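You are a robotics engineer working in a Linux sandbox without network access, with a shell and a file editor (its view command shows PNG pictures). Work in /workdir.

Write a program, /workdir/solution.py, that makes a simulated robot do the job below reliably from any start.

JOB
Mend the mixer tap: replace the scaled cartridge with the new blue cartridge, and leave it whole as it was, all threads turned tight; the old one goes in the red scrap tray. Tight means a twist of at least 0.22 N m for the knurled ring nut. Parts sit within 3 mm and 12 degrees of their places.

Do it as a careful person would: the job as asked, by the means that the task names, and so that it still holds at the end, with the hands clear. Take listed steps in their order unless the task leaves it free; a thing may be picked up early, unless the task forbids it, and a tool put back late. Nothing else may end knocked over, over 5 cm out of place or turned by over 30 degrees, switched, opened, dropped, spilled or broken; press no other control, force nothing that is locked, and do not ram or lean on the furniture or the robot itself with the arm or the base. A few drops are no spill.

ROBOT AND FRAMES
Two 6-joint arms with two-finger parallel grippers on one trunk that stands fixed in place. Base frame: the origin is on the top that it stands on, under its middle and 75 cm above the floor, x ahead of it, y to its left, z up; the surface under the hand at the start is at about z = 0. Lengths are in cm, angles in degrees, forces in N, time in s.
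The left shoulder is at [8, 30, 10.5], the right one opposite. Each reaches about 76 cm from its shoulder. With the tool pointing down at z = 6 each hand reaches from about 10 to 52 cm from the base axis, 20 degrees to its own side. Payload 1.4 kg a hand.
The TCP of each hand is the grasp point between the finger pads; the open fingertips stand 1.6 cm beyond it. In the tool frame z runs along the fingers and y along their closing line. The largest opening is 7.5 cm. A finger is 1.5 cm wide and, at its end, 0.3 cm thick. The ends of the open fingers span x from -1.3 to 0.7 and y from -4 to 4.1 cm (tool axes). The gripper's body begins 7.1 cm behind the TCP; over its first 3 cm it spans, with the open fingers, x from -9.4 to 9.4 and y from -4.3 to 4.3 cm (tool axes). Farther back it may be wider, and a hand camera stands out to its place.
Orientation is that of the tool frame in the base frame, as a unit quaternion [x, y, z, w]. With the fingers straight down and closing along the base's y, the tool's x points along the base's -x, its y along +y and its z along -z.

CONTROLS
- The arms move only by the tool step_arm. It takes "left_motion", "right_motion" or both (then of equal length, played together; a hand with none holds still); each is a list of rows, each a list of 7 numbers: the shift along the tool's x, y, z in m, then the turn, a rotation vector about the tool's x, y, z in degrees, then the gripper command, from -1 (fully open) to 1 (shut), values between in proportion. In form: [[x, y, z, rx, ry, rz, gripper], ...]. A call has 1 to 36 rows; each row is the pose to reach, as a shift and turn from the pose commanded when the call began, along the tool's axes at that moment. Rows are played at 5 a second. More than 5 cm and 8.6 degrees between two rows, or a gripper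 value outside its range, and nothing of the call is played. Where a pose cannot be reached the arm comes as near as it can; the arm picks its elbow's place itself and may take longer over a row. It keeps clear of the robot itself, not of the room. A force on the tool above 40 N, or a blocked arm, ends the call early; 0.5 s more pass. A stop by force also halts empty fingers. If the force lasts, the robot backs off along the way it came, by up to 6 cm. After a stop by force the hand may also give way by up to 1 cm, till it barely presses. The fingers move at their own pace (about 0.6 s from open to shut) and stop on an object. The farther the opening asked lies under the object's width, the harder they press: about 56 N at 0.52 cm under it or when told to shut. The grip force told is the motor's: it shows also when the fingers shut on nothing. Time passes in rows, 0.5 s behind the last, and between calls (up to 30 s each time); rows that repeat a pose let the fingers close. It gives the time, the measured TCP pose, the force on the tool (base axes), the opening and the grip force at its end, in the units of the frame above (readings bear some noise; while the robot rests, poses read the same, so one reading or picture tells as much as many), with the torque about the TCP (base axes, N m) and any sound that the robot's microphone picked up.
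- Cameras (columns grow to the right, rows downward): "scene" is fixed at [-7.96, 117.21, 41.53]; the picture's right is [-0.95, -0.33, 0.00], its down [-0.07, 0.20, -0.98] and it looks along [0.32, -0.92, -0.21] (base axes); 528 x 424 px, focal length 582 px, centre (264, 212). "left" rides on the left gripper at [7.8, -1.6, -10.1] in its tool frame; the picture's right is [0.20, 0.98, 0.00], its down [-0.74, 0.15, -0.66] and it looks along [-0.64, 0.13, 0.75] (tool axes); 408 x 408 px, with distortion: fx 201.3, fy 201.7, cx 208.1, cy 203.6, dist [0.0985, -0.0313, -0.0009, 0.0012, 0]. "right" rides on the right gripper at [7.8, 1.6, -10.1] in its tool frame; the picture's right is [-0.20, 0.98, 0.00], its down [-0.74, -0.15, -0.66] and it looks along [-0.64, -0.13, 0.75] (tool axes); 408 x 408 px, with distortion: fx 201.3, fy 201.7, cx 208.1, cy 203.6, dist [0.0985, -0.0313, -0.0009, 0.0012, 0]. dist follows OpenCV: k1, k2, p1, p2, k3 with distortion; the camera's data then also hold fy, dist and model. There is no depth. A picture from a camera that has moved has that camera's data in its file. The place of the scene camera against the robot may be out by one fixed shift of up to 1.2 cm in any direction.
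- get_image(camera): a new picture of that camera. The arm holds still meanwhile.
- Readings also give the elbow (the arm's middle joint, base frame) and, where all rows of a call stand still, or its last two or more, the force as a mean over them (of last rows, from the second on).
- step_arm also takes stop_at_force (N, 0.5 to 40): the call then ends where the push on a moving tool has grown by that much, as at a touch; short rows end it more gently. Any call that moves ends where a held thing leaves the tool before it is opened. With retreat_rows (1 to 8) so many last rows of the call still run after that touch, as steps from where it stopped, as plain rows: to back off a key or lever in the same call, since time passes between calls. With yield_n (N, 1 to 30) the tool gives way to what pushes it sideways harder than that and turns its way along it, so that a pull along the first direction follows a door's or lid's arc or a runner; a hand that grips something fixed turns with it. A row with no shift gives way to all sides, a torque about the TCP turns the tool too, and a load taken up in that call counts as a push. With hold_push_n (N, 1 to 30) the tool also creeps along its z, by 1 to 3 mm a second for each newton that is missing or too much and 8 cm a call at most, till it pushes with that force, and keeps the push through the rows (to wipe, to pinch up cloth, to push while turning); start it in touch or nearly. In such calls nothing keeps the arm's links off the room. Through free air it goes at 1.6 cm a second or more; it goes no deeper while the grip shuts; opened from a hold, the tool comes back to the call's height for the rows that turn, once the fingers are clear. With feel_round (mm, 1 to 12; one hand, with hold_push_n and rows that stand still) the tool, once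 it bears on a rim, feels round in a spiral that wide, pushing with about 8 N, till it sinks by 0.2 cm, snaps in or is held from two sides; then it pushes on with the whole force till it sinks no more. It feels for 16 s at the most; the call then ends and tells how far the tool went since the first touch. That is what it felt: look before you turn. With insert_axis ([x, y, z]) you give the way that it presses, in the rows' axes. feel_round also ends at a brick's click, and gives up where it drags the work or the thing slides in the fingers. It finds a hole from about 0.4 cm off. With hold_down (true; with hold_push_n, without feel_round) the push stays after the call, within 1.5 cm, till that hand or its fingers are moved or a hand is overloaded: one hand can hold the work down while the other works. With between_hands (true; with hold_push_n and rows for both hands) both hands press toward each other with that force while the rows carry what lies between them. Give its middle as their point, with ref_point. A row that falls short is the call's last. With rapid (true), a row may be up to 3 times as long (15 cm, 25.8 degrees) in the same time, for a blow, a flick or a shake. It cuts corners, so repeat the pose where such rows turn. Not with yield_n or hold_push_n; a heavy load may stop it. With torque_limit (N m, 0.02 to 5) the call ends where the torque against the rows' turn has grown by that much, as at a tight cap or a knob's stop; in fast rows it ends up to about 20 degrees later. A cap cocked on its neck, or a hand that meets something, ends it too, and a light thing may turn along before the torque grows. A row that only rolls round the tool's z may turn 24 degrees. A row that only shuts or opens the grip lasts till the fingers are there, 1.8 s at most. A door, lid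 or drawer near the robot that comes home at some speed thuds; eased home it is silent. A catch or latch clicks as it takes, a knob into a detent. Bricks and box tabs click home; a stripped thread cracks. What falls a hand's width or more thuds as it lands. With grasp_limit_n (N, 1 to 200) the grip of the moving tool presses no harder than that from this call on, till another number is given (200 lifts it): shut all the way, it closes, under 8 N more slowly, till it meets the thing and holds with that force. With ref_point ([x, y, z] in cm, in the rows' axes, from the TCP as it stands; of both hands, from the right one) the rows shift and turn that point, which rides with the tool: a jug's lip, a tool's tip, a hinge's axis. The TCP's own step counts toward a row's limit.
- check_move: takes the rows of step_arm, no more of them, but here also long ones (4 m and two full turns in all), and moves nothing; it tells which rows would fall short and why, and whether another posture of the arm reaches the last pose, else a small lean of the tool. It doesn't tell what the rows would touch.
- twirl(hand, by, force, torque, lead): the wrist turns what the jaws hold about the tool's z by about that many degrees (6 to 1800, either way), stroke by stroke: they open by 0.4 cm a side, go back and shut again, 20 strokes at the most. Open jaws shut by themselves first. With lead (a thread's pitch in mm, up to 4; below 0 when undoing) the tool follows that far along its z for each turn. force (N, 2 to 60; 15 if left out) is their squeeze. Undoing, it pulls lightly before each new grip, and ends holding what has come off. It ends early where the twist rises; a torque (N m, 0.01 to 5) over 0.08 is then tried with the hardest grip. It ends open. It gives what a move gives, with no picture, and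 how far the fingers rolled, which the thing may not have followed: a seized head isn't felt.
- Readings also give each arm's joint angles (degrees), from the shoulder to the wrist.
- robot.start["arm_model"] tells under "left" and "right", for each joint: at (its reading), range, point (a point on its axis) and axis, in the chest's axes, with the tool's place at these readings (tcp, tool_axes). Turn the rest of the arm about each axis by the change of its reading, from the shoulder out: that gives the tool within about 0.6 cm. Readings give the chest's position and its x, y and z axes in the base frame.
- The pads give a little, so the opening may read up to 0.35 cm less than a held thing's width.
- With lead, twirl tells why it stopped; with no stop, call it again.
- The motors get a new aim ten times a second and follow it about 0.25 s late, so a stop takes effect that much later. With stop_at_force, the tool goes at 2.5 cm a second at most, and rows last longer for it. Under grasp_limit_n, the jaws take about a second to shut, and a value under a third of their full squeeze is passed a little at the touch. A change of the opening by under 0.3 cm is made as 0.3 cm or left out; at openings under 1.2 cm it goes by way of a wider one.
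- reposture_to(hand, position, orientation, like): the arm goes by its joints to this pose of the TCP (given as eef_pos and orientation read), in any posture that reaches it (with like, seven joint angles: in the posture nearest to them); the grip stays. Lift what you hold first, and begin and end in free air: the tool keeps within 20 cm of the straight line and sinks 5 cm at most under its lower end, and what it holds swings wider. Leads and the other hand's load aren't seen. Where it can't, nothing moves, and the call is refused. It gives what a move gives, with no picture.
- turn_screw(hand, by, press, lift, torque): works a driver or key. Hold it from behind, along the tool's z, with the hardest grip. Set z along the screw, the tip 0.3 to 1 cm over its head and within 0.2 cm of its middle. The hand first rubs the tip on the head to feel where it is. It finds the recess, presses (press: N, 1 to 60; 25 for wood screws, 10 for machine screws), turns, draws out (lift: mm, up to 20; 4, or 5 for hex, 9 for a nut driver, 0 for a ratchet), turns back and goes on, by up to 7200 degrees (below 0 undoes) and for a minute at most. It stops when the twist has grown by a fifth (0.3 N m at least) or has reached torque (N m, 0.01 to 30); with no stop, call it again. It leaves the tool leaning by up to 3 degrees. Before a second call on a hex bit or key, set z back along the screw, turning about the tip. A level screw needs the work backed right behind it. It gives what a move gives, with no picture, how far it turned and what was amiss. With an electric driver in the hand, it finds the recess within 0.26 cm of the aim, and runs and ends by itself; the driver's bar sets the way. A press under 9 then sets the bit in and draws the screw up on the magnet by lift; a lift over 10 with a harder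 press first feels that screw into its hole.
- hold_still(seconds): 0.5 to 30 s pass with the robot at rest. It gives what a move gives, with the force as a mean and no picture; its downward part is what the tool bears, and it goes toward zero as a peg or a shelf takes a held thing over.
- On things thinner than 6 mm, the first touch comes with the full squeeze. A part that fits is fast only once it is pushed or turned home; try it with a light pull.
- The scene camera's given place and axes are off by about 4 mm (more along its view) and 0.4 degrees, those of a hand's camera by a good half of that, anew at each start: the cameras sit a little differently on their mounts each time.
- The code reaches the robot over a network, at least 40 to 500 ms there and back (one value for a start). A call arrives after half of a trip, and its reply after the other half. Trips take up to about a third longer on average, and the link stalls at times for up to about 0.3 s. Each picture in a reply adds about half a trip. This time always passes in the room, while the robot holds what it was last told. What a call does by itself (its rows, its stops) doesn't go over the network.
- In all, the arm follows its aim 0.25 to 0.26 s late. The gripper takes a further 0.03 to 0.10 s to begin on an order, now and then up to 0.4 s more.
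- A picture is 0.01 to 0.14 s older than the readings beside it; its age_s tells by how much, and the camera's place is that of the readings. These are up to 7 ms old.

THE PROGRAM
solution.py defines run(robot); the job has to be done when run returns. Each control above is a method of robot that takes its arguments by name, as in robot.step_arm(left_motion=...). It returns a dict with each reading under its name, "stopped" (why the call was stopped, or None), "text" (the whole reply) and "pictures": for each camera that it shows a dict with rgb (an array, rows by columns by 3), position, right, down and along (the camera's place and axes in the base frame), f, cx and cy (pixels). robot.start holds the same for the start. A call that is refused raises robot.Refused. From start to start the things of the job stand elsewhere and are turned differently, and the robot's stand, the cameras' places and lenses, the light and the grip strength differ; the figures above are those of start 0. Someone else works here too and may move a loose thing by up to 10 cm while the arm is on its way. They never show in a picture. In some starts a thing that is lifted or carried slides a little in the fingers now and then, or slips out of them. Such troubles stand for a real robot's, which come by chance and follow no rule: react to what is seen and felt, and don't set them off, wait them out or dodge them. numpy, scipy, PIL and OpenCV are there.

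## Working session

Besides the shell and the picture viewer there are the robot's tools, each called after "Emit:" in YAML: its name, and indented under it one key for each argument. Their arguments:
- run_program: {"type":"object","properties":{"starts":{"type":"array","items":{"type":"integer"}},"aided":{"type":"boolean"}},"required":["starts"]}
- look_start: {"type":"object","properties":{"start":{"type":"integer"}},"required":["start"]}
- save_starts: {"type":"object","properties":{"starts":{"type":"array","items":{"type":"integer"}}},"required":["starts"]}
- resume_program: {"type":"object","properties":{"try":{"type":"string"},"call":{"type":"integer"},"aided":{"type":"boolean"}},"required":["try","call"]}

Start 0 reads:
time: 0.0
left_eef_pos: [39.89, 29.64, 11.53]
left_orientation: [-0.003, 1.0, -0.004, 0.004]
left_contact_force: [-0.5, -1.0, 0.3]
left_torque: [0.04, 0.0, 0.01]
left_grip_width: 7.51
left_gripper_force: 0.1
left_joint angles: [0.3, 24.4, 0.0, 77.0, 78.2, 89.5, 0.7]
left_elbow: [18.9, 29.92, 34.5]
right_eef_pos: [39.95, -29.69, 13.09]
right_orientation: [0.003, 1.0, 0.003, 0.004]
right_contact_force: [-0.1, -1.3, -0.7]
right_torque: [-0.07, -0.02, 0.0]
right_grip_width: 7.51
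right_gripper_force: 0.0
right_joint angles: [0.3, 24.8, 0.0, 72.9, 81.9, 89.6, 0.7]
right_elbow: [19.11, -29.91, 34.49]
chest position: [0.01, 0.01, 10.5]
chest axes: [[1.0, 0.0, 0.0], [0.0, 1.0, 0.0], [0.0, 0.0, 1.0]]
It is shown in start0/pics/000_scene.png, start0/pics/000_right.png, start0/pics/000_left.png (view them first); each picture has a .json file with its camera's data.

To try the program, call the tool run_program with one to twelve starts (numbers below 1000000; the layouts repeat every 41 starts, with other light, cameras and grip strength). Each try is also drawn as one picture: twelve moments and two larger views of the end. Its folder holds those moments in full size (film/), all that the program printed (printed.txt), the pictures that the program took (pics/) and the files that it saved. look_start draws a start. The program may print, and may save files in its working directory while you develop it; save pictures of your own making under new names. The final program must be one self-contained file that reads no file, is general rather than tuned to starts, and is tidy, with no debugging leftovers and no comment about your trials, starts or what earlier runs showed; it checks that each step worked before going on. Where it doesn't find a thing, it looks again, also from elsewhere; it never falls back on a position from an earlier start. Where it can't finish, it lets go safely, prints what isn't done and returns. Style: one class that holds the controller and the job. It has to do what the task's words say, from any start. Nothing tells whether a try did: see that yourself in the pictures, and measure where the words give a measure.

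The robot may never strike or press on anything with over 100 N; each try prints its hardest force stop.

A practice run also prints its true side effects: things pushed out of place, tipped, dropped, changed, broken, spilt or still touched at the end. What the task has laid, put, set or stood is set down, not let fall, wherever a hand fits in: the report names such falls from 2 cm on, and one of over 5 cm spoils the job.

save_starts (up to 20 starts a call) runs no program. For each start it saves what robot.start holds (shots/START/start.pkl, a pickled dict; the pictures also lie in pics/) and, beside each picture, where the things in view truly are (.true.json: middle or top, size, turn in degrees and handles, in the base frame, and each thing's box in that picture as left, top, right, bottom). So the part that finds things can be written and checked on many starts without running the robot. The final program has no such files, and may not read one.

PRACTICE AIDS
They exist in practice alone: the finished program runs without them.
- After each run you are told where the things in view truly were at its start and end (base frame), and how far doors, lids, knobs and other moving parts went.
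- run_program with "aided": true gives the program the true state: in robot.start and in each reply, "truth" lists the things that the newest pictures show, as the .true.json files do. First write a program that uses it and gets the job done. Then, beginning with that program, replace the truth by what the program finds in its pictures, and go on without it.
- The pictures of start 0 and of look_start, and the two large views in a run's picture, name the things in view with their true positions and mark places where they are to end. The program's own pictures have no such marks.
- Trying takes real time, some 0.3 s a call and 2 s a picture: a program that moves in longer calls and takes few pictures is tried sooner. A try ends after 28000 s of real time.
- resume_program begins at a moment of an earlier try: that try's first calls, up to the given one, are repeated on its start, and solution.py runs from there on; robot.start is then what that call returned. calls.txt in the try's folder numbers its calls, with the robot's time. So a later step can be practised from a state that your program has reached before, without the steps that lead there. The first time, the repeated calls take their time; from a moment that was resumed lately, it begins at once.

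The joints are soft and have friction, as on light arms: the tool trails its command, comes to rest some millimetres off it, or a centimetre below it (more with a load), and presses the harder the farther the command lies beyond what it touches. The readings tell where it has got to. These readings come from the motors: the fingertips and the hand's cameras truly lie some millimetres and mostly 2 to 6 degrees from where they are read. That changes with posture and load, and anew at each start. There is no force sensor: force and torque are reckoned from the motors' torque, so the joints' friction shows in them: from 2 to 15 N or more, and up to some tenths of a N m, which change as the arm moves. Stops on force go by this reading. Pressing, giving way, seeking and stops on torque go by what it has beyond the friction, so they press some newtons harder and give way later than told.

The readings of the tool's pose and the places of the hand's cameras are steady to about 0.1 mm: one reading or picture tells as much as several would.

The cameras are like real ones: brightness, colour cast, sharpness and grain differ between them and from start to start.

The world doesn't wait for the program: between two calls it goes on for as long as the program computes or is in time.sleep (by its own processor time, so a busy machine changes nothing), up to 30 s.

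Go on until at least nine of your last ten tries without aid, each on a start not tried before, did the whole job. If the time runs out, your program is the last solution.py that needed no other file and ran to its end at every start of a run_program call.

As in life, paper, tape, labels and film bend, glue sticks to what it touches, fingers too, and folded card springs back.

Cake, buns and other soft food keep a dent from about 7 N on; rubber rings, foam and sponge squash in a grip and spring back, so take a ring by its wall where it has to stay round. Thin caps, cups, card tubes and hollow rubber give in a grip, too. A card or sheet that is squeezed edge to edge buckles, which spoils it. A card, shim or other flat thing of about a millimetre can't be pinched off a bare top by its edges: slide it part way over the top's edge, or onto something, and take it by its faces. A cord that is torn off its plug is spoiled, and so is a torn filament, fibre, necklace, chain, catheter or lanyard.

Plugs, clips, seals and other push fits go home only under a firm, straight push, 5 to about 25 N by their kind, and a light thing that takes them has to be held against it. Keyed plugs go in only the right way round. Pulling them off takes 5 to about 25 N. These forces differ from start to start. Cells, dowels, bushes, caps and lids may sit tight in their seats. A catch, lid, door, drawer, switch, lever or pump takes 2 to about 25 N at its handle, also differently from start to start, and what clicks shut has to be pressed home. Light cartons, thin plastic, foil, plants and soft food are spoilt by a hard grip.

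```bash
cd /workdir; ls -laR . | head -50; cat start0/pics/*.json; nproc; free -g; python3 -c "import cv2, scipy, numpy; print(cv2.__version__, scipy.__version__, numpy.__version__)"; pip list 2>/dev/null
```

```text
.:
total 16
drwxr-xr-x  4 agent agent 4096 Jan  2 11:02 .
drwxr-xr-x 22 root  root  4096 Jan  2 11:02 ..
drwxr-xr-x  2 agent agent 4096 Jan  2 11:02 pics
drwxr-xr-x  3 agent agent 4096 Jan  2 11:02 start0

./pics:
total 8
drwxr-xr-x 2 agent agent 4096 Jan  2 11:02 .
drwxr-xr-x 4 agent agent 4096 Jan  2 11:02 ..

./start0:
total 12
drwxr-xr-x 3 agent agent 4096 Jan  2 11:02 .
drwxr-xr-x 4 agent agent 4096 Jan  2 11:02 ..
drwxr-xr-x 2 agent agent 4096 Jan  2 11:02 pics

./start0/pics:
total 760
drwxr-xr-x 2 agent agent   4096 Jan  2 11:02 .
drwxr-xr-x 3 agent agent   4096 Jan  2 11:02 ..
-rw-r--r-- 1 agent agent    275 Jan  1  1970 000_left.json
-rw-r--r-- 1 agent agent 233279 Jan  1  1970 000_left.png
-rw-r--r-- 1 agent agent    276 Jan  1  1970 000_right.json
-rw-r--r-- 1 agent agent 193782 Jan  1  1970 000_right.png
-rw-r--r-- 1 agent agent    195 Jan  1  1970 000_scene.json
-rw-r--r-- 1 agent agent 326052 Jan  1  1970 000_scene.png
{"position": [32.11, 27.95, 21.46], "right": [-0.2089, 0.9779, -0.0114], "down": [0.7326, 0.1642, 0.6605], "along": [0.6478, 0.1297, -0.7508], "f": 201.3, "cx": 208.1, "cy": 203.6, "fy": 201.7, "dist": [0.0985, -0.0313, -0.0009, 0.0012, 0], "model": "radial", "age_s": 0.023}{"position": [32.09, -28.01, 23.16], "right": [0.2107, 0.9776, 0.0079], "down": [0.7317, -0.1631, 0.6617], "along": [0.6482, -0.1337, -0.7496], "f": 201.3, "cx": 208.1, "cy": 203.6, "fy": 201.7, "dist": [0.0985, -0.0313, -0.0009, 0.0012, 0], "model": "radial", "age_s": 0.033}{"position": [-7.96, 117.21, 41.53], "right": [-0.9451, -0.3268, 0.0], "down": [-0.0703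, 0.2032, -0.9766], "along": [0.3191, -0.923, -0.215], "f": 582.5, "cx": 264.0, "cy": 212.0, "age_s": 0.042}2
               total        used        free      shared  buff/cache   available
Mem:               3           0           3           0           0           3
Swap:              0           0           0
4.12.0 1.16.1 2.3.5
```

View /workdir/start0/pics/000_scene.png

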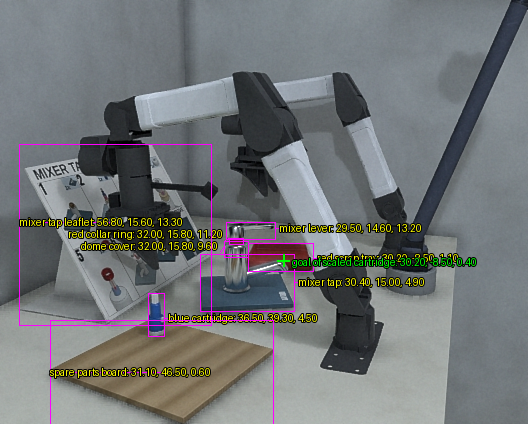

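View /workdir/start0/pics/000_right.png

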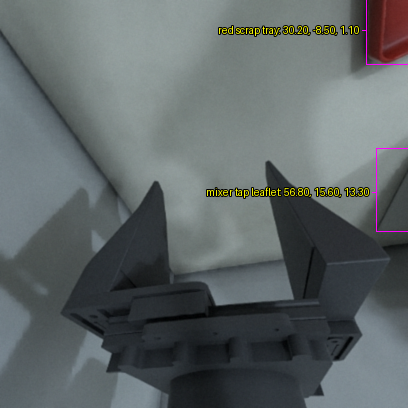

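View /workdir/start0/pics/000_left.png

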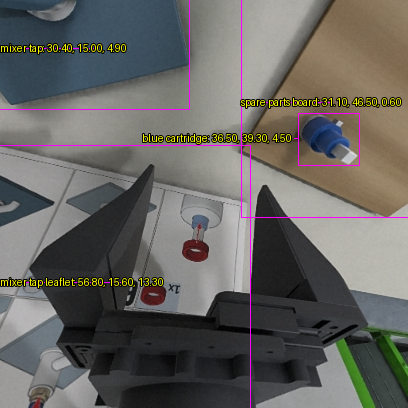

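Emit:
save_starts:
  starts: [0,1,2,3,4,5,6,7,8,9,10,11,12,13,14,15,16,17,18,19]

```text
shots/0: start.pkl, pics/000_scene.true.json, pics/000_right.true.json, pics/000_left.true.json
shots/1: start.pkl, pics/000_scene.true.json, pics/000_right.true.json, pics/000_left.true.json
shots/2: start.pkl, pics/000_scene.true.json, pics/000_right.true.json, pics/000_left.true.json
shots/3: start.pkl, pics/000_scene.true.json, pics/000_right.true.json, pics/000_left.true.json
shots/4: start.pkl, pics/000_scene.true.json, pics/000_right.true.json, pics/000_left.true.json
shots/5: start.pkl, pics/000_scene.true.json, pics/000_right.true.json, pics/000_left.true.json
shots/6: start.pkl, pics/000_scene.true.json, pics/000_right.true.json, pics/000_left.true.json
shots/7: start.pkl, pics/000_scene.true.json, pics/000_right.true.json, pics/000_left.true.json
shots/8: start.pkl, pics/000_scene.true.json, pics/000_right.true.json, pics/000_left.true.json
shots/9: start.pkl, pics/000_scene.true.json, pics/000_right.true.json, pics/000_left.true.json
shots/10: start.pkl, pics/000_scene.true.json, pics/000_right.true.json, pics/000_left.true.json
shots/11: start.pkl, pics/000_scene.true.json, pics/000_right.true.json, pics/000_left.true.json
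shots/12: start.pkl, pics/000_scene.true.json, pics/000_right.true.json, pics/000_left.true.json
shots/13: start.pkl, pics/000_scene.true.json, pics/000_right.true.json, pics/000_left.true.json
shots/14: start.pkl, pics/000_scene.true.json, pics/000_right.true.json, pics/000_left.true.json
shots/15: start.pkl, pics/000_scene.true.json, pics/000_right.true.json, pics/000_left.true.json
shots/16: start.pkl, pics/000_scene.true.json, pics/000_right.true.json, pics/000_left.true.json
shots/17: start.pkl, pics/000_scene.true.json, pics/000_right.true.json, pics/000_left.true.json
shots/18: start.pkl, pics/000_scene.true.json, pics/000_right.true.json, pics/000_left.true.json
shots/19: start.pkl, pics/000_scene.true.json, pics/000_right.true.json, pics/000_left.true.json
```

Emit:
look_start:
  start: 1

```text
time: 0.0
left_eef_pos: [39.95, 29.59, 11.43]
left_orientation: [-0.003, 1.0, -0.004, 0.004]
left_contact_force: [0.5, 0.1, -0.1]
left_torque: [-0.01, -0.03, 0.03]
left_grip_width: 7.5
left_gripper_force: 0.0
left_joint angles: [0.4, 24.5, 0.0, 77.1, 78.0, 89.5, 0.8]
left_elbow: [18.88, 29.92, 34.5]
right_eef_pos: [39.93, -29.68, 13.05]
right_orientation: [0.003, 1.0, 0.003, 0.003]
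right_contact_force: [0.1, 0.2, 0.5]
right_torque: [0.0, 0.01, -0.01]
right_grip_width: 7.5
right_gripper_force: 0.0
right_joint angles: [0.2, 24.8, 0.0, 73.0, 81.8, 89.6, 0.7]
right_elbow: [19.09, -29.89, 34.51]
chest position: [-0.01, 0.0, 10.48]
chest axes: [[1.0, 0.0, 0.0], [0.0, 1.0, 0.0], [0.0, 0.0, 1.0]]
pictures: runs/002_start1/pics/000_scene.png, runs/002_start1/pics/000_right.png, runs/002_start1/pics/000_left.png
```

```bash
cd /workdir; ls -R shots/0; cat shots/0/pics/000_scene.true.json; echo; cat shots/1/pics/000_scene.true.json; echo; python3 -c "
import pickle
d=pickle.load(open('shots/0/start.pkl','rb'))
for k,v in d.items():
    if k=='pictures':
        for c,p in v.items(): print(c,{a:(b if a!='rgb' else b.shape) for a,b in p.items()})
    else: print(k,repr(v))
"
```

```text
shots/0:
pics
start.pkl

shots/0/pics:
000_left.json
000_left.png
000_left.true.json
000_right.json
000_right.png
000_right.true.json
000_scene.json
000_scene.png
000_scene.true.json
{"time_s": 0.0, "things": [{"name": "mixer tap", "centre": [30.4, 15.0, 4.9], "size": [17.0, 17.4, 9.7], "yaw": -64.0, "tilt": 0, "foot_top_z": [0.0, 9.7], "box": [200, 254, 294, 311]}, {"name": "blue cartridge", "centre": [36.5, 39.3, 4.5], "size": [2.5, 2.8, 6.8], "yaw": -102.0, "tilt": 0, "foot_top_z": [1.1, 8.0], "box": [148, 293, 164, 336]}, {"name": "red collar ring", "centre": [32.0, 15.8, 11.2], "size": [2.6, 2.7, 0.9], "yaw": -64.0, "tilt": 0, "foot_top_z": [10.8, 11.7], "box": [229, 238, 243, 244]}, {"name": "dome cover", "centre": [32.0, 15.8, 9.6], "size": [4.6, 4.6, 2.2], "yaw": -64.0, "tilt": 0, "foot_top_z": [8.5, 10.8], "box": [224, 241, 248, 257]}, {"name": "mixer lever", "centre": [29.5, 14.6, 13.2], "size": [3.8, 9.4, 2.4], "yaw": -64.0, "tilt": 0, "foot_top_z": [12.0, 14.4], "box":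 [226, 222, 275, 239]}, {"name": "red scrap tray", "top": [30.2, -8.5, 0.4], "size": [14.2, 14.2], "yaw": -78.0}, {"name": "mixer tap leaflet", "centre": [56.8, 15.6, 13.3], "size": [42.0, 19.3, 26.5], "yaw": -91.0, "tilt": 0, "foot_top_z": [0.0, 26.5], "box": [19, 144, 211, 325]}, {"name": "spare parts board", "centre": [31.1, 46.5, 0.6], "size": [22.0, 24.0, 1.1], "yaw": -102.0, "tilt": 0, "foot_top_z": [0.0, 1.1], "box": [50, 320, 273, 424]}, {"name": "red scrap tray", "centre": [30.2, -8.5, 1.1], "size": [15.0, 15.0, 2.2], "yaw": -78.0, "tilt": 0, "foot_top_z": [0.0, 2.2], "box": [248, 243, 313, 271]}]}
{"time_s": 0.0, "things": [{"name": "mixer tap", "centre": [34.0, 13.6, 4.9], "size": [17.0, 17.4, 9.7], "yaw": -105.0, "tilt": 0, "foot_top_z": [0.0, 9.7], "box": [172, 252, 334, 350]}, {"name": "blue cartridge", "centre": [38.0, 39.3, 4.5], "size": [2.5, 2.8, 6.8], "yaw": -73.0, "tilt": 0, "foot_top_z": [1.1, 8.0], "box": [121, 347, 148, 409]}, {"name": "red collar ring", "centre": [35.6, 13.1, 11.2], "size": [2.6, 2.7, 0.9], "yaw": -105.0, "tilt": 0, "foot_top_z": [10.8, 11.7], "box": [236, 231, 255, 239]}, {"name": "dome cover", "centre": [35.6, 13.1, 9.6], "size": [4.6, 4.6, 2.2], "yaw": -105.0, "tilt": 0, "foot_top_z": [8.5, 10.8], "box": [229, 233, 262, 257]}, {"name": "mixer lever", "centre": [32.9, 13.8, 13.2], "size": [3.8, 9.4, 2.4], "yaw": -105.0, "tilt": 0, "foot_top_z": [12.0, 14.4], "box": [232, 208, 293, 233]}, {"name": "red scrap tray", "top": [34.8, -11.0, 0.4], "size": [14.2, 14.2], "yaw": -108.0}, {"name": "mixer tap leaflet", "centre": [56.9, 21.1, 13.3], "size": [42.0, 19.3, 26.5], "yaw": -91.0, "tilt": 0, "foot_top_z": [0.0, 26.5], "box": [0, 102, 214, 406]}, {"name": "spare parts board", "centre": [29.7, 43.0, 0.6], "size": [22.0, 24.0, 1.1], "yaw":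 -73.0, "tilt": 0, "foot_top_z": [0.0, 1.1], "box": [79, 373, 309, 424]}, {"name": "red scrap tray", "centre": [34.8, -11.0, 1.1], "size": [15.0, 15.0, 2.2], "yaw": -108.0, "tilt": 0, "foot_top_z": [0.0, 2.2], "box": [255, 211, 354, 264]}]}
stopped None
text 'time: 0.0\nleft_eef_pos: [39.89, 29.64, 11.53]\nleft_orientation: [-0.003, 1.0, -0.004, 0.004]\nleft_contact_force: [-0.5, -1.0, 0.3]\nleft_torque: [0.04, 0.0, 0.01]\nleft_grip_width: 7.51\nleft_gripper_force: 0.1\nleft_joint angles: [0.3, 24.4, 0.0, 77.0, 78.2, 89.5, 0.7]\nleft_elbow: [18.9, 29.92, 34.5]\nright_eef_pos: [39.95, -29.69, 13.09]\nright_orientation: [0.003, 1.0, 0.003, 0.004]\nright_contact_force: [-0.1, -1.3, -0.7]\nright_torque: [-0.07, -0.02, 0.0]\nright_grip_width: 7.51\nright_gripper_force: 0.0\nright_joint angles: [0.3, 24.8, 0.0, 72.9, 81.9, 89.6, 0.7]\nright_elbow: [19.11, -29.91, 34.49]\nchest position: [0.01, 0.01, 10.5]\nchest axes: [[1.0, 0.0, 0.0], [0.0, 1.0, 0.0], [0.0, 0.0, 1.0]]'
time 0.0
left_eef_pos [39.89, 29.64, 11.53]
left_orientation [-0.003, 1.0, -0.004, 0.004]
left_contact_force [-0.5, -1.0, 0.3]
left_torque [0.04, 0.0, 0.01]
left_grip_width 7.51
left_gripper_force 0.1
left_joint angles [0.3, 24.4, 0.0, 77.0, 78.2, 89.5, 0.7]
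left_elbow [18.9, 29.92, 34.5]
right_eef_pos [39.95, -29.69, 13.09]
right_orientation [0.003, 1.0, 0.003, 0.004]
right_contact_force [-0.1, -1.3, -0.7]
right_torque [-0.07, -0.02, 0.0]
right_grip_width 7.51
right_gripper_force 0.0
right_joint angles [0.3, 24.8, 0.0, 72.9, 81.9, 89.6, 0.7]
right_elbow [19.11, -29.91, 34.49]
chest position [0.01, 0.01, 10.5]
chest axes [[1.0, 0.0, 0.0], [0.0, 1.0, 0.0], [0.0, 0.0, 1.0]]
scene {'position': array([ -7.96, 117.21,  41.53]), 'right': array([-0.9451, -0.3268,  0.    ]), 'down': array([-0.0703,  0.2032, -0.9766]), 'along': array([ 0.3191, -0.923 , -0.215 ]), 'f': 582.5, 'cx': 264.0, 'cy': 212.0, 'age_s': 0.042, 'rgb': (424, 528, 3)}
right {'position': array([ 32.09, -28.01,  23.16]), 'right': array([0.2107, 0.9776, 0.0079]), 'down': array([ 0.7317, -0.1631,  0.6617]), 'along': array([ 0.6482, -0.1337, -0.7496]), 'f': 201.3, 'cx': 208.1, 'cy': 203.6, 'fy': 201.7, 'dist': array([ 0.0985, -0.0313, -0.0009,  0.0012,  0.    ]), 'model': 'radial', 'age_s': 0.033, 'rgb': (408, 408, 3)}
left {'position': array([32.11, 27.95, 21.46]), 'right': array([-0.2089,  0.9779, -0.0114]), 'down': array([0.7326, 0.1642, 0.6605]), 'along': array([ 0.6478,  0.1297, -0.7508]), 'f': 201.3, 'cx': 208.1, 'cy': 203.6, 'fy': 201.7, 'dist': array([ 0.0985, -0.0313, -0.0009,  0.0012,  0.    ]), 'model': 'radial', 'age_s': 0.023, 'rgb': (408, 408, 3)}
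arm_model {'left': {'at': [0.29, 24.44, 0.01, 76.99, 78.16, 89.48, 0.69], 'range': [[-148.0, 173.0], [-88.0, 118.0], [0.0, 0.0], [2.0, 175.0], [-88.0, 88.0], [2.0, 178.0], [-118.0, 118.0]], 'point': [[6.0, 30.0, -4.09], [8.0, 29.99, 0.0], [8.0, 29.99, 0.0], [18.92, 29.93, 24.04], [44.12, 29.81, 25.07], [48.13, 29.79, 17.69], [44.2, 29.78, 14.14]], 'axis': [[0.0, 0.0, -1.0], [0.005, 1.0, 0.0], [0.0, 0.0, 0.0], [0.005, 1.0, 0.0], [0.005, 1.0, 0.0], [1.0, -0.005, 0.0072], [-0.0071, 0.0092, 0.9999]], 'slides': [False, False, False, False, False, False, False], 'tcp': [39.9, 29.63, 1.01], 'tool_axes': [[-1.0, -0.0071, -0.007], [-0.0071, 0.9999, -0.0092], [0.0071, -0.0092, -0.9999]]}, 'right': {'at': [0.26, 24.82, 0.0, 72.87, 81.85, 89.6, 0.65], 'range': [[-148.0, 173.0], [-88.0, 118.0], [0.0, 0.0], [2.0, 175.0], [-88.0, 88.0], [2.0, 178.0], [-118.0, 118.0]], 'point': [[6.0, -30.0, -4.09], [8.0, -29.99, 0.0], [8.0, -29.99, 0.0], [19.08, -29.94, 23.97], [44.16, -29.83, 26.63], [48.17, -29.81, 19.26], [44.25, -29.8, 15.7]], 'axis': [[0.0, 0.0, 1.0], [-0.0045, 1.0, 0.0], [0.0, 0.0, 0.0], [-0.0045, 1.0, 0.0], [-0.0045, 1.0, 0.0], [-1.0, -0.0045, -0.008], [0.0079, 0.0071, -0.9999]], 'slides': [False, False, False, False, False, False, False], 'tcp': [39.95, -29.68, 2.57], 'tool_axes': [[-0.9999, 0.0069, -0.0079], [0.0068, 1.0, 0.0071], [0.0079, 0.0071, -0.9999]]}}
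```

View /workdir/runs/002_start1/pics/000_scene.png

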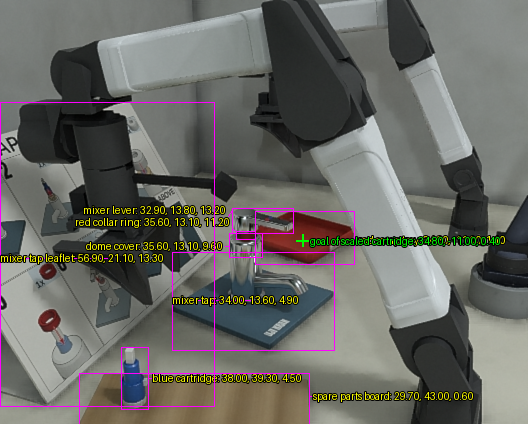

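```bash
cd /workdir; mkdir -p dev; cat > dev/tab.py <<'E'
import json,pickle,glob,sys
import numpy as np
from PIL import Image
ss=sorted(int(p.split('/')[1]) for p in glob.glob('shots/*/start.pkl'))
for s in ss:
    T={}
    for c in ['scene','left','right']:
        for t in json.load(open(f'shots/{s}/pics/000_{c}.true.json'))['things']:
            if 'centre' in t: T[t['name']]=t
    d=pickle.load(open(f'shots/{s}/start.pkl','rb'))
    p=d['pictures']['scene']
    print(s,' | '.join(f"{n[:9]} {T[n]['centre']} {T[n]['yaw']:.0f}" if n in T else n+' -' for n in ['dome cover','blue cartridge','spare parts board','red scrap tray','mixer tap leaflet']), 'cam',p['position'],p['f'],p['rgb'].shape, d['left_eef_pos'],d['right_eef_pos'], set(T)-{'dome cover','blue cartridge','spare parts board','red scrap tray','mixer tap leaflet','mixer tap','red collar ring','mixer lever'})
for c in ['scene','left','right']:
    ims=[pickle.load(open(f'shots/{s}/start.pkl','rb'))['pictures'][c]['rgb'] for s in ss[:20]]
    for k in range(0,20,12):
        sub=ims[k:k+12]
        h,w=sub[0].shape[:2]
        M=Image.new('RGB',(w*4,h*3))
        for i,im in enumerate(sub): M.paste(Image.fromarray(im),((i%4)*w,(i//4)*h))
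        M.save(f'dev/m_{c}_{k}.png')
E
python3 dev/tab.py
```

```text
0 dome cove [32.0, 15.8, 9.6] -64 | blue cart [36.5, 39.3, 4.5] -102 | spare par [31.1, 46.5, 0.6] -102 | red scrap [30.2, -8.5, 1.1] -78 | mixer tap [56.8, 15.6, 13.3] -91 cam [ -7.96 117.21  41.53] 582.5 (424, 528, 3) [39.89, 29.64, 11.53] [39.95, -29.69, 13.09] set()
1 dome cove [35.6, 13.1, 9.6] -105 | blue cart [38.0, 39.3, 4.5] -73 | spare par [29.7, 43.0, 0.6] -73 | red scrap [34.8, -11.0, 1.1] -108 | mixer tap [56.9, 21.1, 13.3] -91 cam [ 6.5  83.51 43.35] 582.5 (424, 528, 3) [39.95, 29.59, 11.43] [39.93, -29.68, 13.05] set()
2 dome cove [31.3, 11.7, 9.6] -119 | blue cart [39.8, 33.9, 4.5] -95 | spare par [33.5, 40.4, 0.6] -95 | red scrap [30.5, -10.2, 1.1] -92 | mixer tap [55.1, 4.5, 13.3] -93 cam [-8.64 -0.52 61.75] 214.2 (424, 528, 3) [39.94, 29.66, 13.03] [39.88, -29.67, 13.07] set()
3 dome cove [22.0, -1.0, 9.6] -106 | blue cart [35.7, 18.8, 4.5] -104 | spare par [30.5, 26.3, 0.6] -104 | red scrap [32.9, -31.7, 1.1] -121 | mixer tap [57.5, -2.3, 13.3] -95 cam [-18.67 -22.33 133.54] 582.5 (424, 528, 3) [40.0, 29.63, 13.0] [39.96, -29.68, 13.09] set()
4 dome cove [25.5, 9.3, 9.6] -73 | blue cart [35.6, 27.9, 4.5] -101 | spare par [30.0, 35.1, 0.6] -101 | red scrap [28.5, -15.2, 1.1] -127 | mixer tap [56.8, 2.4, 13.3] -92 cam [ -7.23 -22.83 129.35] 582.5 (424, 528, 3) [39.89, 29.65, 11.79] [39.94, -29.69, 13.1] set()
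5 dome cove [24.4, 6.8, 9.6] -126 | blue cart [36.4, 27.7, 4.5] -97 | spare par [30.3, 34.5, 0.6] -97 | red scrap [26.0, -20.9, 1.1] -91 | mixer tap [54.8, -4.8, 13.3] -103 cam [-30.41 -36.85  66.64] 543.5 (424, 528, 3) [39.9, 29.59, 13.35] [39.96, -29.71, 13.08] set()
6 dome cove [35.6, 14.2, 9.6] -112 | blue cart [39.3, 38.1, 4.5] -86 | spare par [32.1, 43.6, 0.6] -86 | red scrap [29.5, -9.4, 1.1] -87 | mixer tap [57.3, 12.8, 13.3] -90 cam [  3.38  -0.95 102.3 ] 582.5 (424, 528, 3) [39.95, 29.61, 13.0] [39.92, -29.67, 13.07] set()
7 dome cove [37.3, 14.1, 9.6] -99 | blue cart [38.2, 38.9, 4.5] -69 | spare par [29.7, 42.1, 0.6] -69 | red scrap [28.4, -7.2, 1.1] -74 | mixer tap [58.3, 23.0, 13.3] -88 cam [-34.55 105.9   51.66] 582.5 (424, 528, 3) [39.96, 29.64, 13.02] [39.93, -29.65, 13.07] set()
8 dome cove [24.3, 1.6, 9.6] -145 | blue cart [38.2, 27.6, 4.5] -89 | spare par [31.3, 33.5, 0.6] -89 | red scrap [33.8, -23.5, 1.1] -124 | mixer tap [57.1, 7.7, 13.3] -91 cam [ 3.25 52.93 80.4 ] 570.4 (424, 528, 3) [39.89, 29.61, 12.27] [39.93, -29.69, 13.05] set()
9 dome cove [22.2, 5.5, 9.6] -121 | blue cart [39.4, 29.0, 4.5] -87 | spare par [32.3, 34.6, 0.6] -87 | red scrap [29.3, -22.5, 1.1] -98 | mixer tap [58.0, 10.7, 13.3] -92 cam [-43.18  76.61 145.5 ] 582.5 (424, 528, 3) [39.93, 29.61, 13.03] [39.94, -29.67, 13.04] set()
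10 dome cove [30.8, 11.9, 9.6] -152 | blue cart [39.3, 35.9, 4.5] -95 | spare par [33.0, 42.5, 0.6] -95 | red scrap [27.2, -11.0, 1.1] -100 | mixer tap [57.5, 17.5, 13.3] -90 cam [14.45 84.72 42.29] 582.5 (424, 528, 3) [39.93, 29.65, 12.98] [39.87, -29.65, 13.07] set()
11 dome cove [35.6, 19.3, 9.6] -62 | blue cart [35.4, 37.7, 4.5] -87 | spare par [28.2, 43.3, 0.6] -87 | red scrap [28.2, -10.2, 1.1] -60 | mixer tap [58.1, 15.4, 13.3] -88 cam [-10.87  94.87  87.2 ] 582.5 (424, 528, 3) [39.91, 29.56, 12.52] [39.93, -29.65, 13.07] set()
12 dome cove [31.0, 16.0, 9.6] -92 | blue cart [38.8, 38.6, 4.5] -92 | spare par [32.2, 44.8, 0.6] -92 | red scrap [26.8, -7.8, 1.1] -66 | mixer tap [54.3, 7.8, 13.3] -86 cam [  3.92  -7.98 103.06] 582.5 (424, 528, 3) [39.9, 29.61, 13.27] [39.88, -29.68, 13.07] set()
13 dome cove [29.0, 10.4, 9.6] -54 | blue cart [39.6, 32.7, 4.5] -89 | spare par [32.7, 38.6, 0.6] -89 | red scrap [35.9, -16.9, 1.1] -120 | mixer tap [58.2, 10.0, 13.3] -91 cam [ -1.85 -15.22  96.65] 582.5 (424, 528, 3) [39.9, 29.62, 13.01] [39.96, -29.66, 13.06] set()
14 dome cove [23.0, -1.0, 9.6] -103 | blue cart [37.0, 19.5, 4.5] -92 | spare par [30.4, 25.7, 0.6] -92 | red scrap [33.8, -27.9, 1.1] -99 | mixer tap [56.8, -15.7, 13.3] -93 cam [-12.91  44.47  81.26] 582.5 (424, 528, 3) [39.98, 29.57, 11.76] [39.98, -29.62, 13.06] set()
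15 dome cove [22.6, -0.7, 9.6] -84 | blue cart [38.1, 17.2, 4.5] -89 | spare par [31.2, 23.1, 0.6] -89 | red scrap [28.5, -26.2, 1.1] -109 | mixer tap [57.4, -2.9, 13.3] -85 cam [-48.57  93.12 124.75] 582.5 (424, 528, 3) [39.93, 29.64, 12.45] [39.88, -29.72, 13.03] set()
16 dome cove [21.9, -3.2, 9.6] -72 | blue cart [36.2, 15.4, 4.5] -100 | spare par [30.5, 22.5, 0.6] -100 | red scrap [26.6, -26.4, 1.1] -94 | mixer tap [57.2, -3.5, 13.3] -87 cam [-26.57  42.33  71.  ] 582.5 (424, 528, 3) [39.95, 29.61, 12.81] [39.97, -29.69, 13.08] set()
17 dome cove [25.3, 6.7, 9.6] -61 | blue cart [35.8, 28.7, 4.5] -90 | spare par [28.9, 34.6, 0.6] -90 | red scrap [27.8, -21.7, 1.1] -80 | mixer tap [54.9, 19.5, 13.3] -93 cam [ 3.43 50.28 92.3 ] 559.5 (424, 528, 3) [39.97, 29.58, 13.44] [39.73, -29.65, 13.22] set()
18 dome cove [29.7, 6.3, 9.6] -65 | blue cart [36.3, 23.9, 4.5] -93 | spare par [29.8, 30.3, 0.6] -93 | red scrap [37.8, -16.8, 1.1] -75 | mixer tap [58.3, 16.3, 13.3] -94 cam [15.01 83.81 41.83] 566.5 (424, 528, 3) [39.95, 29.62, 13.0] [39.94, -29.65, 13.06] set()
19 dome cove [28.0, 12.5, 9.6] -98 | blue cart [38.3, 33.3, 4.5] -79 | spare par [30.4, 37.9, 0.6] -79 | red scrap [27.2, -15.7, 1.1] -95 | mixer tap [52.1, 0.2, 13.3] -99 cam [-12.43 -29.24  89.07] 550.3 (424, 528, 3) [39.9, 29.67, 13.0] [39.93, -29.64, 13.07] set()
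```

View /workdir/dev/m_scene_0.png

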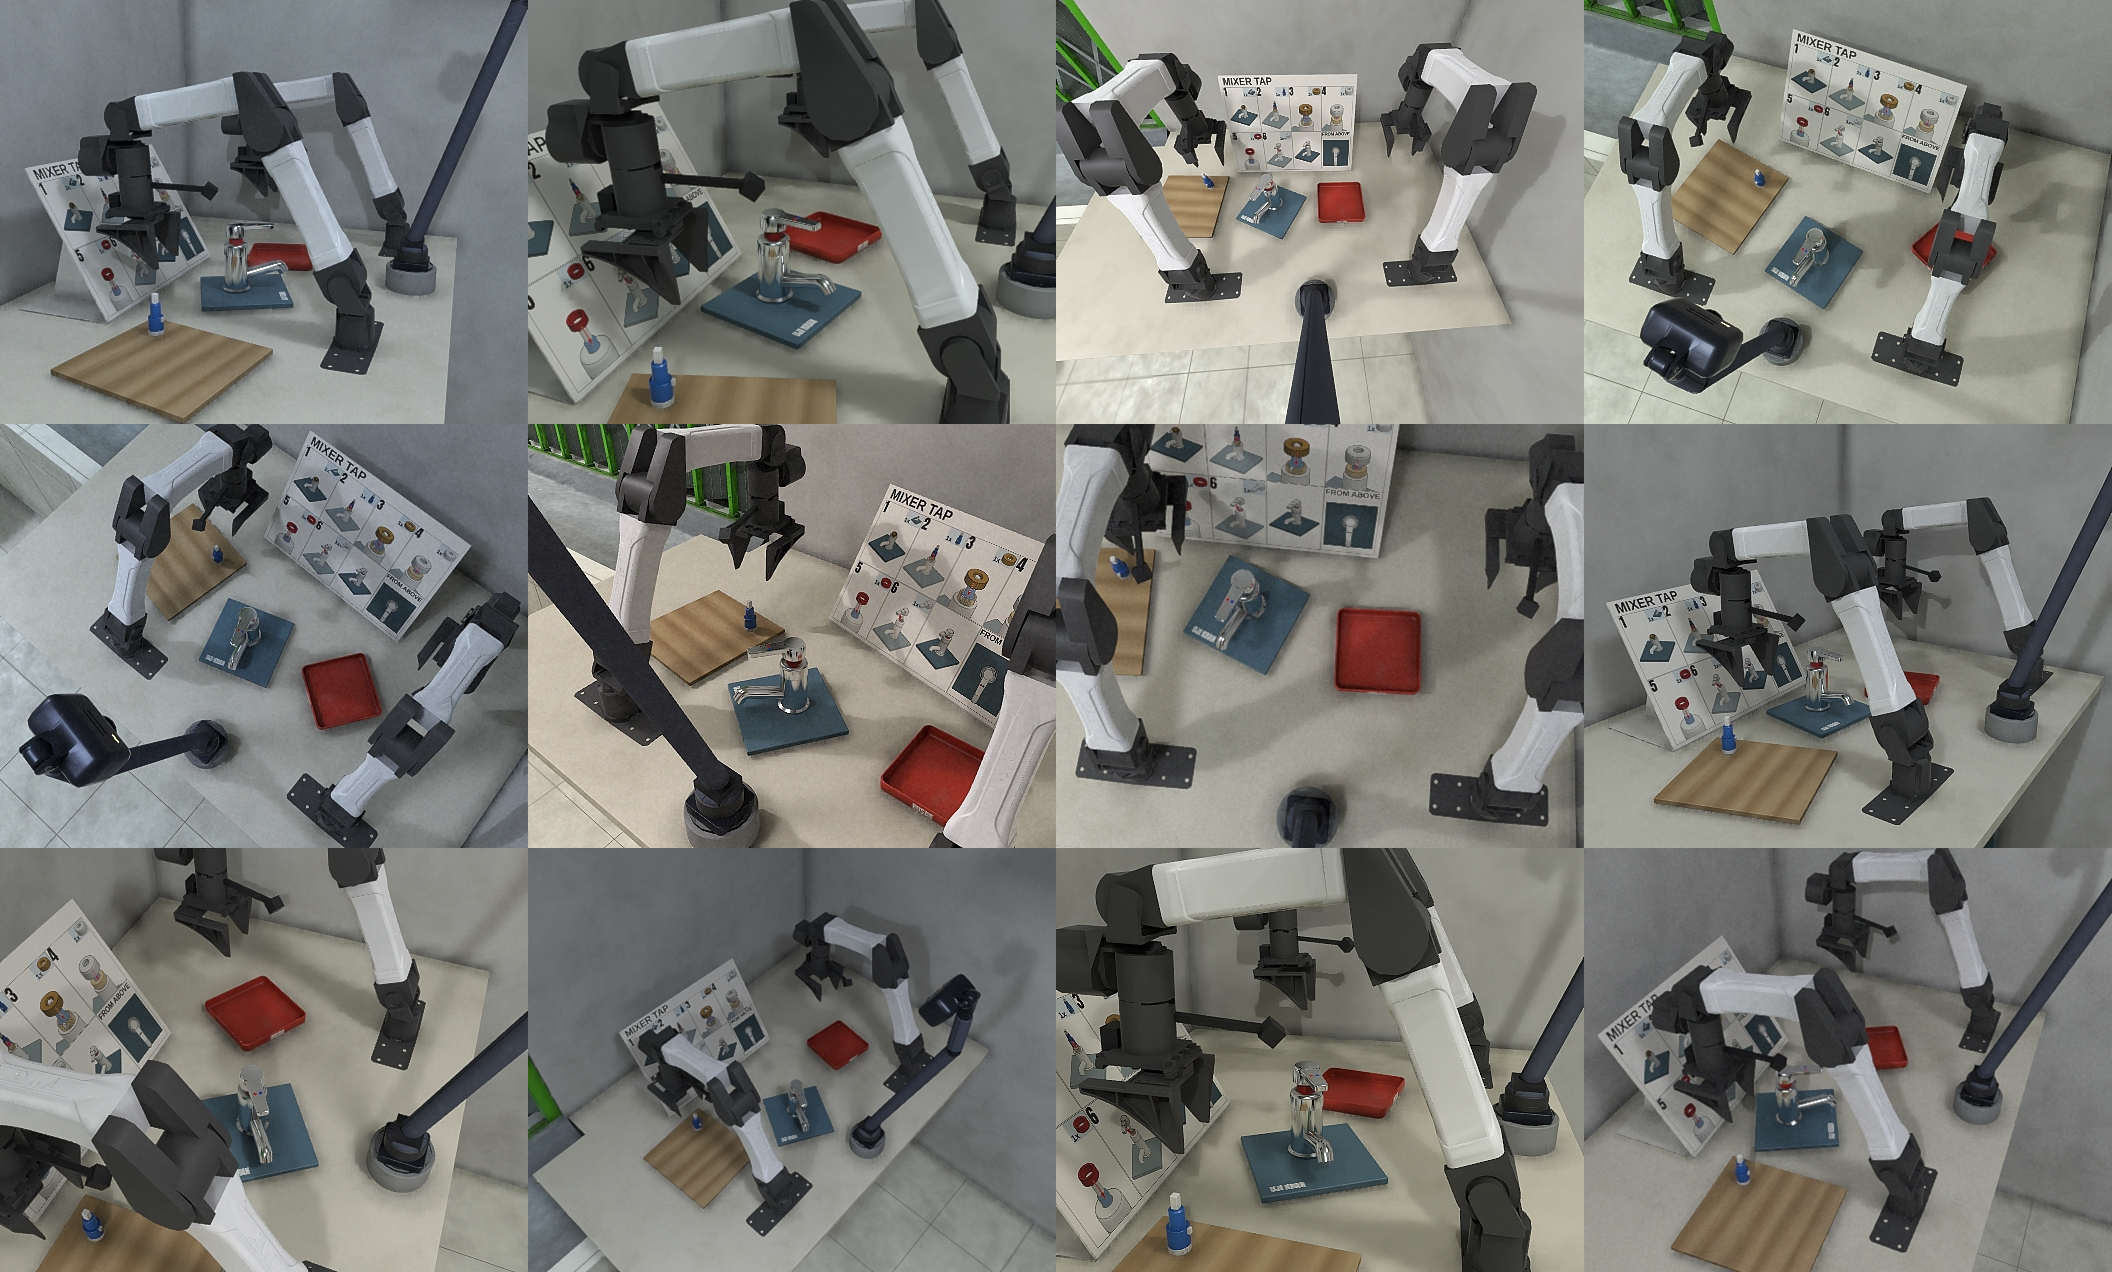

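```bash
cd /workdir; cat > dev/lib0.py <<'E'
import numpy as np, pickle
from scipy.spatial.transform import Rotation as Rot
DOWN=np.diag([-1.,1,-1])
def Rz(a): return Rot.from_euler('z',a,degrees=True).as_matrix()
def Ry(a): return Rot.from_euler('y',a,degrees=True).as_matrix()
def Rx(a): return Rot.from_euler('x',a,degrees=True).as_matrix()
class Arm:
    def __init__(s,robot,h='left'):
        s.r=robot; s.h=h; s.last=robot.start; s.g=-1; s.log=[]
        s.p,s.R=s.pose()
    def pose(s):
        return np.array(s.last[s.h+'_eef_pos']),Rot.from_quat(s.last[s.h+'_orientation']).as_matrix()
    def go(s,p,R=None,g=None,step=3.0,hold=1,**kw):
        R=s.R if R is None else R
        g=s.g if g is None else g
        d=s.R.T@(np.array(p,float)-s.p); w=Rot.from_matrix(s.R.T@R).as_rotvec(degrees=True)
        n=int(max(1,np.ceil(np.linalg.norm(d)/step),np.ceil(np.linalg.norm(w)/8)))
        rows=[[*(d*k/n/100),*(w*k/n),g] for k in range(1,n+1)]
        rows+=[rows[-1]]*hold
        s.last=s.r.step_arm(**{s.h+'_motion':[[float(x) for x in r] for r in rows]},**kw)
        s.p,s.R,s.g=np.array(p,float),R,g
        q,Q=s.pose()
        L=s.last
        print('go',np.round(p,2),'err',np.round(q-s.p,2),np.round(Rot.from_matrix(Q@R.T).as_rotvec(degrees=True),1),'F',L[s.h+'_contact_force'],'T',L[s.h+'_torque'],'w',L[s.h+'_grip_width'],L['stopped'],list(L.get('pictures',{})))
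        return s.last
    def snap(s,name,cam=None):
        r=s.r.get_image(camera=cam or s.h)
        r=dict(r); r['cmd']=(s.p,s.R); r['reading']={k:v for k,v in s.last.items() if k!='pictures'}
        pickle.dump(r,open(name+'.pkl','wb'))
        return r
E
cat dev/lib0.py > solution.py; cat >> solution.py <<'E'
def run(robot):
    a=Arm(robot)
    T={t['name']:t for t in robot.start['truth'] if 'centre' in t} if isinstance(robot.start['truth'],list) else None
    print(robot.start['truth'])
    r=a.go([38,29,26])
    print(r['text'], r.keys())
    for i,(y,z,pit,x) in enumerate([(28,30,-35,45),(16,30,-35,45),(5,30,-35,45),(28,24,-30,43),(16,26,-30,43),(5,24,-30,43)]):
        a.go([x,y,z+2],Ry(pit)@DOWN)
        r=a.snap(f'leaf{i}')
    print(r['text'], r.keys())
    a.go([34,15.8,24],DOWN); a.snap('tap0')
    a.go([36,15.8,19],DOWN); a.snap('tap1')
    a.go([32,15.8,18],DOWN); a.snap('tap2')
    a.go([32,15.8,18],Rz(-60)@DOWN); a.snap('tap3')
    a.go([32,15.8,18],Rz(-120)@DOWN); a.snap('tap4')
    a.go([32,15.8,18],Rz(0)@DOWN); 
    a.go([32,15.8,18],Rz(60)@DOWN); a.snap('tap5')
    a.go([36.5,39.3,18],DOWN); a.snap('cart0')
    a.go([36.5,39.3,11],DOWN); a.snap('cart1')
    a.go([36.5,39.3,11],Rz(-80)@DOWN); a.snap('cart2')
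E
```

```text
(no output)
```

Emit:
run_program:
  starts: [0]
  aided: true

```text
start 0: the program ran to its end; ended at 46 s after 32 calls; force stops 1, the hardest at 55 N; side effects: none; picture: runs/003_start0/film.png
truly, at the start (base frame, cm): mixer tap middle [30.4, 15.0, 4.9], turned -64.0 degrees; blue cartridge middle [36.5, 39.3, 4.5], turned -102.0 degrees; red collar ring middle [32.0, 15.8, 11.2], turned -64.0 degrees; dome cover middle [32.0, 15.8, 9.6], turned -64.0 degrees; mixer lever middle [29.5, 14.6, 13.2], turned -64.0 degrees; red scrap tray top [30.2, -8.5, 0.4], turned -78.0 degrees; mixer tap leaflet middle [56.8, 15.6, 13.3], turned -91.0 degrees; spare parts board middle [31.1, 46.5, 0.6], turned -102.0 degrees; red scrap tray middle [30.2, -8.5, 1.1], turned -78.0 degrees
truly, at the end (base frame, cm): mixer tap middle [29.9, 17.9, 4.9], turned -71.0 degrees; blue cartridge middle [37.5, 43.8, 2.5], turned -42.0 degrees; red collar ring middle [31.5, 18.5, 11.2], turned -71.0 degrees; dome cover middle [31.5, 18.5, 9.6], turned -71.0 degrees; mixer lever middle [29.0, 17.2, 13.3], turned -63.0 degrees; scaled cartridge middle [31.4, 18.4, 10.1], turned -71.0 degrees; red scrap tray top [30.2, -8.5, 0.4], turned -78.0 degrees; spare parts board middle [31.1, 46.5, 0.6], turned -102.0 degrees; red scrap tray middle [30.2, -8.5, 1.1], turned -78.0 degrees; mixer tap leaflet middle [56.8, 15.6, 13.3], turned -91.0 degrees
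idth', 'left_gripper_force', 'left_joint angles', 'left_elbow', 'left hand out of reach, approached as far as the arm can', 'right_eef_pos', 'right_orientation', 'right_contact_force', 'right_torque', 'right_grip_width', 'right_gripper_force', 'right_joint angles', 'right_elbow', "left joints allow a turn about the tool's z of", 'chest position', 'chest axes', 'truth', 'pictures'])
go [45 28 32] err [  1.11   0.43 -10.41] [-0.2  0.9 -0.6] F [6.8, 0.5, 3.1] T [-0.04, 0.07, -0.05] w 7.51 None []
go [45 16 32] err [  1.43   0.37 -10.02] [-0.5 -0.5 -1. ] F [-5.9, 3.8, -4.2] T [-0.04, -0.02, -0.07] w 7.51 None []
go [45  5 32] err [  1.5    0.22 -10.22] [-0.7 -0.4 -0.8] F [-7.3, 6.0, -5.6] T [-0.06, -0.05, -0.06] w 7.51 None []
go [43 28 26] err [  1.41   0.67 -10.46] [0.3 0.5 0.8] F [4.6, 0.3, 2.7] T [0.04, 0.08, 0.07] w 7.51 None []
go [43 16 28] err [  1.39   0.37 -10.23] [-0.5 -0.5 -0.8] F [-6.1, 2.9, -3.8] T [-0.05, -0.07, -0.1] w 7.51 None []
go [43  5 26] err [  1.35   0.17 -10.24] [-0.5 -0.3 -0.8] F [-5.8, 4.6, -4.2] T [-0.07, -0.02, -0.06] w 7.51 None []
taken dict_keys(['stopped', 'text', 'taken', 'truth', 'pictures', 'cmd', 'reading'])
go [34.  15.8 24. ] err [  1.61   0.45 -10.34] [ 0.5 -0.5  0.6] F [6.3, -1.9, 2.0] T [0.06, -0.03, 0.04] w 7.51 None []
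go [36.  15.8 19. ] err [ 1.26  0.46 -9.92] [ 0.5 -0.2  0.5] F [-1.2, 0.6, 1.8] T [0.09, 0.01, 0.05] w 7.51 None []
go [32.  15.8 18. ] err [  1.37   0.61 -10.18] [ 0.6  0.3 -0.3] F [5.5, -1.9, 1.1] T [0.09, -0.01, -0.05] w 7.51 None []
go [32.  15.8 18. ] err [  2.05  -1.08 -10.45] [-3.7 -1.6  3.3] F [5.7, -9.2, 4.0] T [0.5, 0.33, 0.42] w 7.51 None []
go [32.  15.8 18. ] err [  1.56  -2.79 -10.7 ] [-9.   0.1  3.7] F [-1.5, -16.5, 1.1] T [0.81, -0.19, 0.99] w 7.47 None []
go [32.  15.8 18. ] err [  1.69   0.42 -10.46] [ 0.  -0.7 -1. ] F [7.2, -1.5, 1.4] T [-0.1, 0.17, -0.11] w 7.51 None []
go [32.  15.8 18. ] err [  4.02   2.63 -10.12] [ 5.8 -7.5 -4.2] F [15.1, 17.8, 16.6] T [-1.34, 1.55, -1.01] w 7.47 None []
go [36.5 39.3 18. ] err [  1.47   0.72 -10.26] [ 0.3 -0.3  1. ] F [-6.0, 0.0, -1.4] T [0.05, -0.02, 0.03] w 7.51 None []
go [36.5 39.3 11. ] err [-0.87  0.93 -6.07] [3.  5.  0.3] F [1.5, -0.2, 5.4] T [0.19, -0.08, 0.0] w 7.51 stopped in row 4 (left hand): the force on the tool passed its limit at 55 N (the readings are from after the stop); the commanded pose is now the measured one []
go [36.5 39.3 11. ] err [-0.68  0.87 -6.09] [2.6 4.4 0.9] F [5.1, 1.4, 0.0] T [0.0, 0.06, 0.02] w 7.51 None []
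```

```bash
cd /workdir; cut -c1-900 runs/003_start0/printed.txt | sed -n 2,26p; cat runs/003_start0/calls.txt | head -8; ls runs/003_start0 runs/003_start0/pics | head -50
```

```text
go [38 29 26] err [  2.02   0.53 -10.33] [-0.1 -1.7  0. ] F [-4.2, -0.2, -4.2] T [-0.02, -0.25, 0.0] w 7.51 None []
time: 1.1
left_eef_pos: [40.02, 29.53, 15.67]
left_orientation: [-0.003, 1.0, -0.005, 0.019]
left_contact_force: [-4.2, -0.2, -4.2]
left_torque: [-0.02, -0.25, 0.0]
left_grip_width: 7.51
left_gripper_force: 0.1
left_joint angles: [0.4, 24.2, 0.0, 67.5, 86.1, 89.5, 0.7]
left_elbow: [18.79, 29.9, 34.6]
left hand out of reach, approached as far as the arm can: row 2 (row 2: joint 4 at its end (1 is at the shoulder); short by 1.6 cm and 0.0 degrees)
right_eef_pos: [39.95, -29.68, 13.09]
right_orientation: [0.003, 1.0, 0.003, 0.004]
right_contact_force: [-1.3, -0.1, -0.6]
right_torque: [-0.02, 0.02, 0.01]
right_grip_width: 7.51
right_gripper_force: 0.0
right_joint angles: [0.3, 24.8, 0.0, 72.9, 81.8, 89.6, 0.7]
right_elbow: [19.11, -29.91, 34.49]
left joints allow a turn about the tool's z of: [120.0, -120.0]
chest position: [0.01, 0.01, 10.5]
chest axes: [[1.0, 0.0, 0.0], [0.0, 1.0, 0.0], [0.0, 0.0, 1.0]] dict_keys(['stopped', 'text', 'time', 'left_eef_pos', 'left_orientation', 'left_contact_force', 'left_torque', 'left_grip_width', 'left_gripper_force', 'left_joint angles', 'left_elbow', 'left hand out of reach, approached as far as the arm can', 'right_eef_pos', 'right_orientation', 'right_contact_force', 'right_torque', 'right_grip_width', 'right_gripper_force', 'right_joint angles', 'right_elbow', "left joints allow a turn about the tool's z of", 'chest position', 'chest axes', 'truth', 'pictures'])
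go [45 28 32] err [  1.11   0.43 -10.41] [-0.2  0.9 -0.6] F [6.8, 0.5, 3.1] T [-0.04, 0.07, -0.05] w 7.51 None []
go [45 16 32] err [  1.43   0.37 -10.02] [-0.5 -0.5 -1. ] F [-5.9, 3.8, -4.2] T [-0.04, -0.02, -0.07] w 7.51 None []
go [45  5 32] err [  1.5    0.22 -10.22] [-0.7 -0.4 -0.8] F [-7.3, 6.0, -5.6] T [-0.06, -0.05, -0.06] w 7.51 None []
1 1.1 s step_arm
2 3.2 s step_arm
3 3.6 s get_image
4 5.6 s step_arm
5 6.0 s get_image
6 8.0 s step_arm
7 8.3 s get_image
8 11.1 s step_arm
runs/003_start0:
calls.txt
cart0.pkl
cart1.pkl
cart2.pkl
film
film.png
leaf0.pkl
leaf1.pkl
leaf2.pkl
leaf3.pkl
leaf4.pkl
leaf5.pkl
pics
printed.txt
solution.py
tap0.pkl
tap1.pkl
tap2.pkl
tap3.pkl
tap4.pkl
tap5.pkl

runs/003_start0/pics:
000_left.json
000_left.png
000_right.json
000_right.png
000_scene.json
000_scene.png
003_left.json
003_left.png
006_left.json
006_left.png
008_left.json
008_left.png
011_left.json
011_left.png
013_left.json
013_left.png
015_left.json
015_left.png
018_left.json
018_left.png
020_left.json
020_left.png
023_left.json
023_left.png
025_left.json
025_left.png
```

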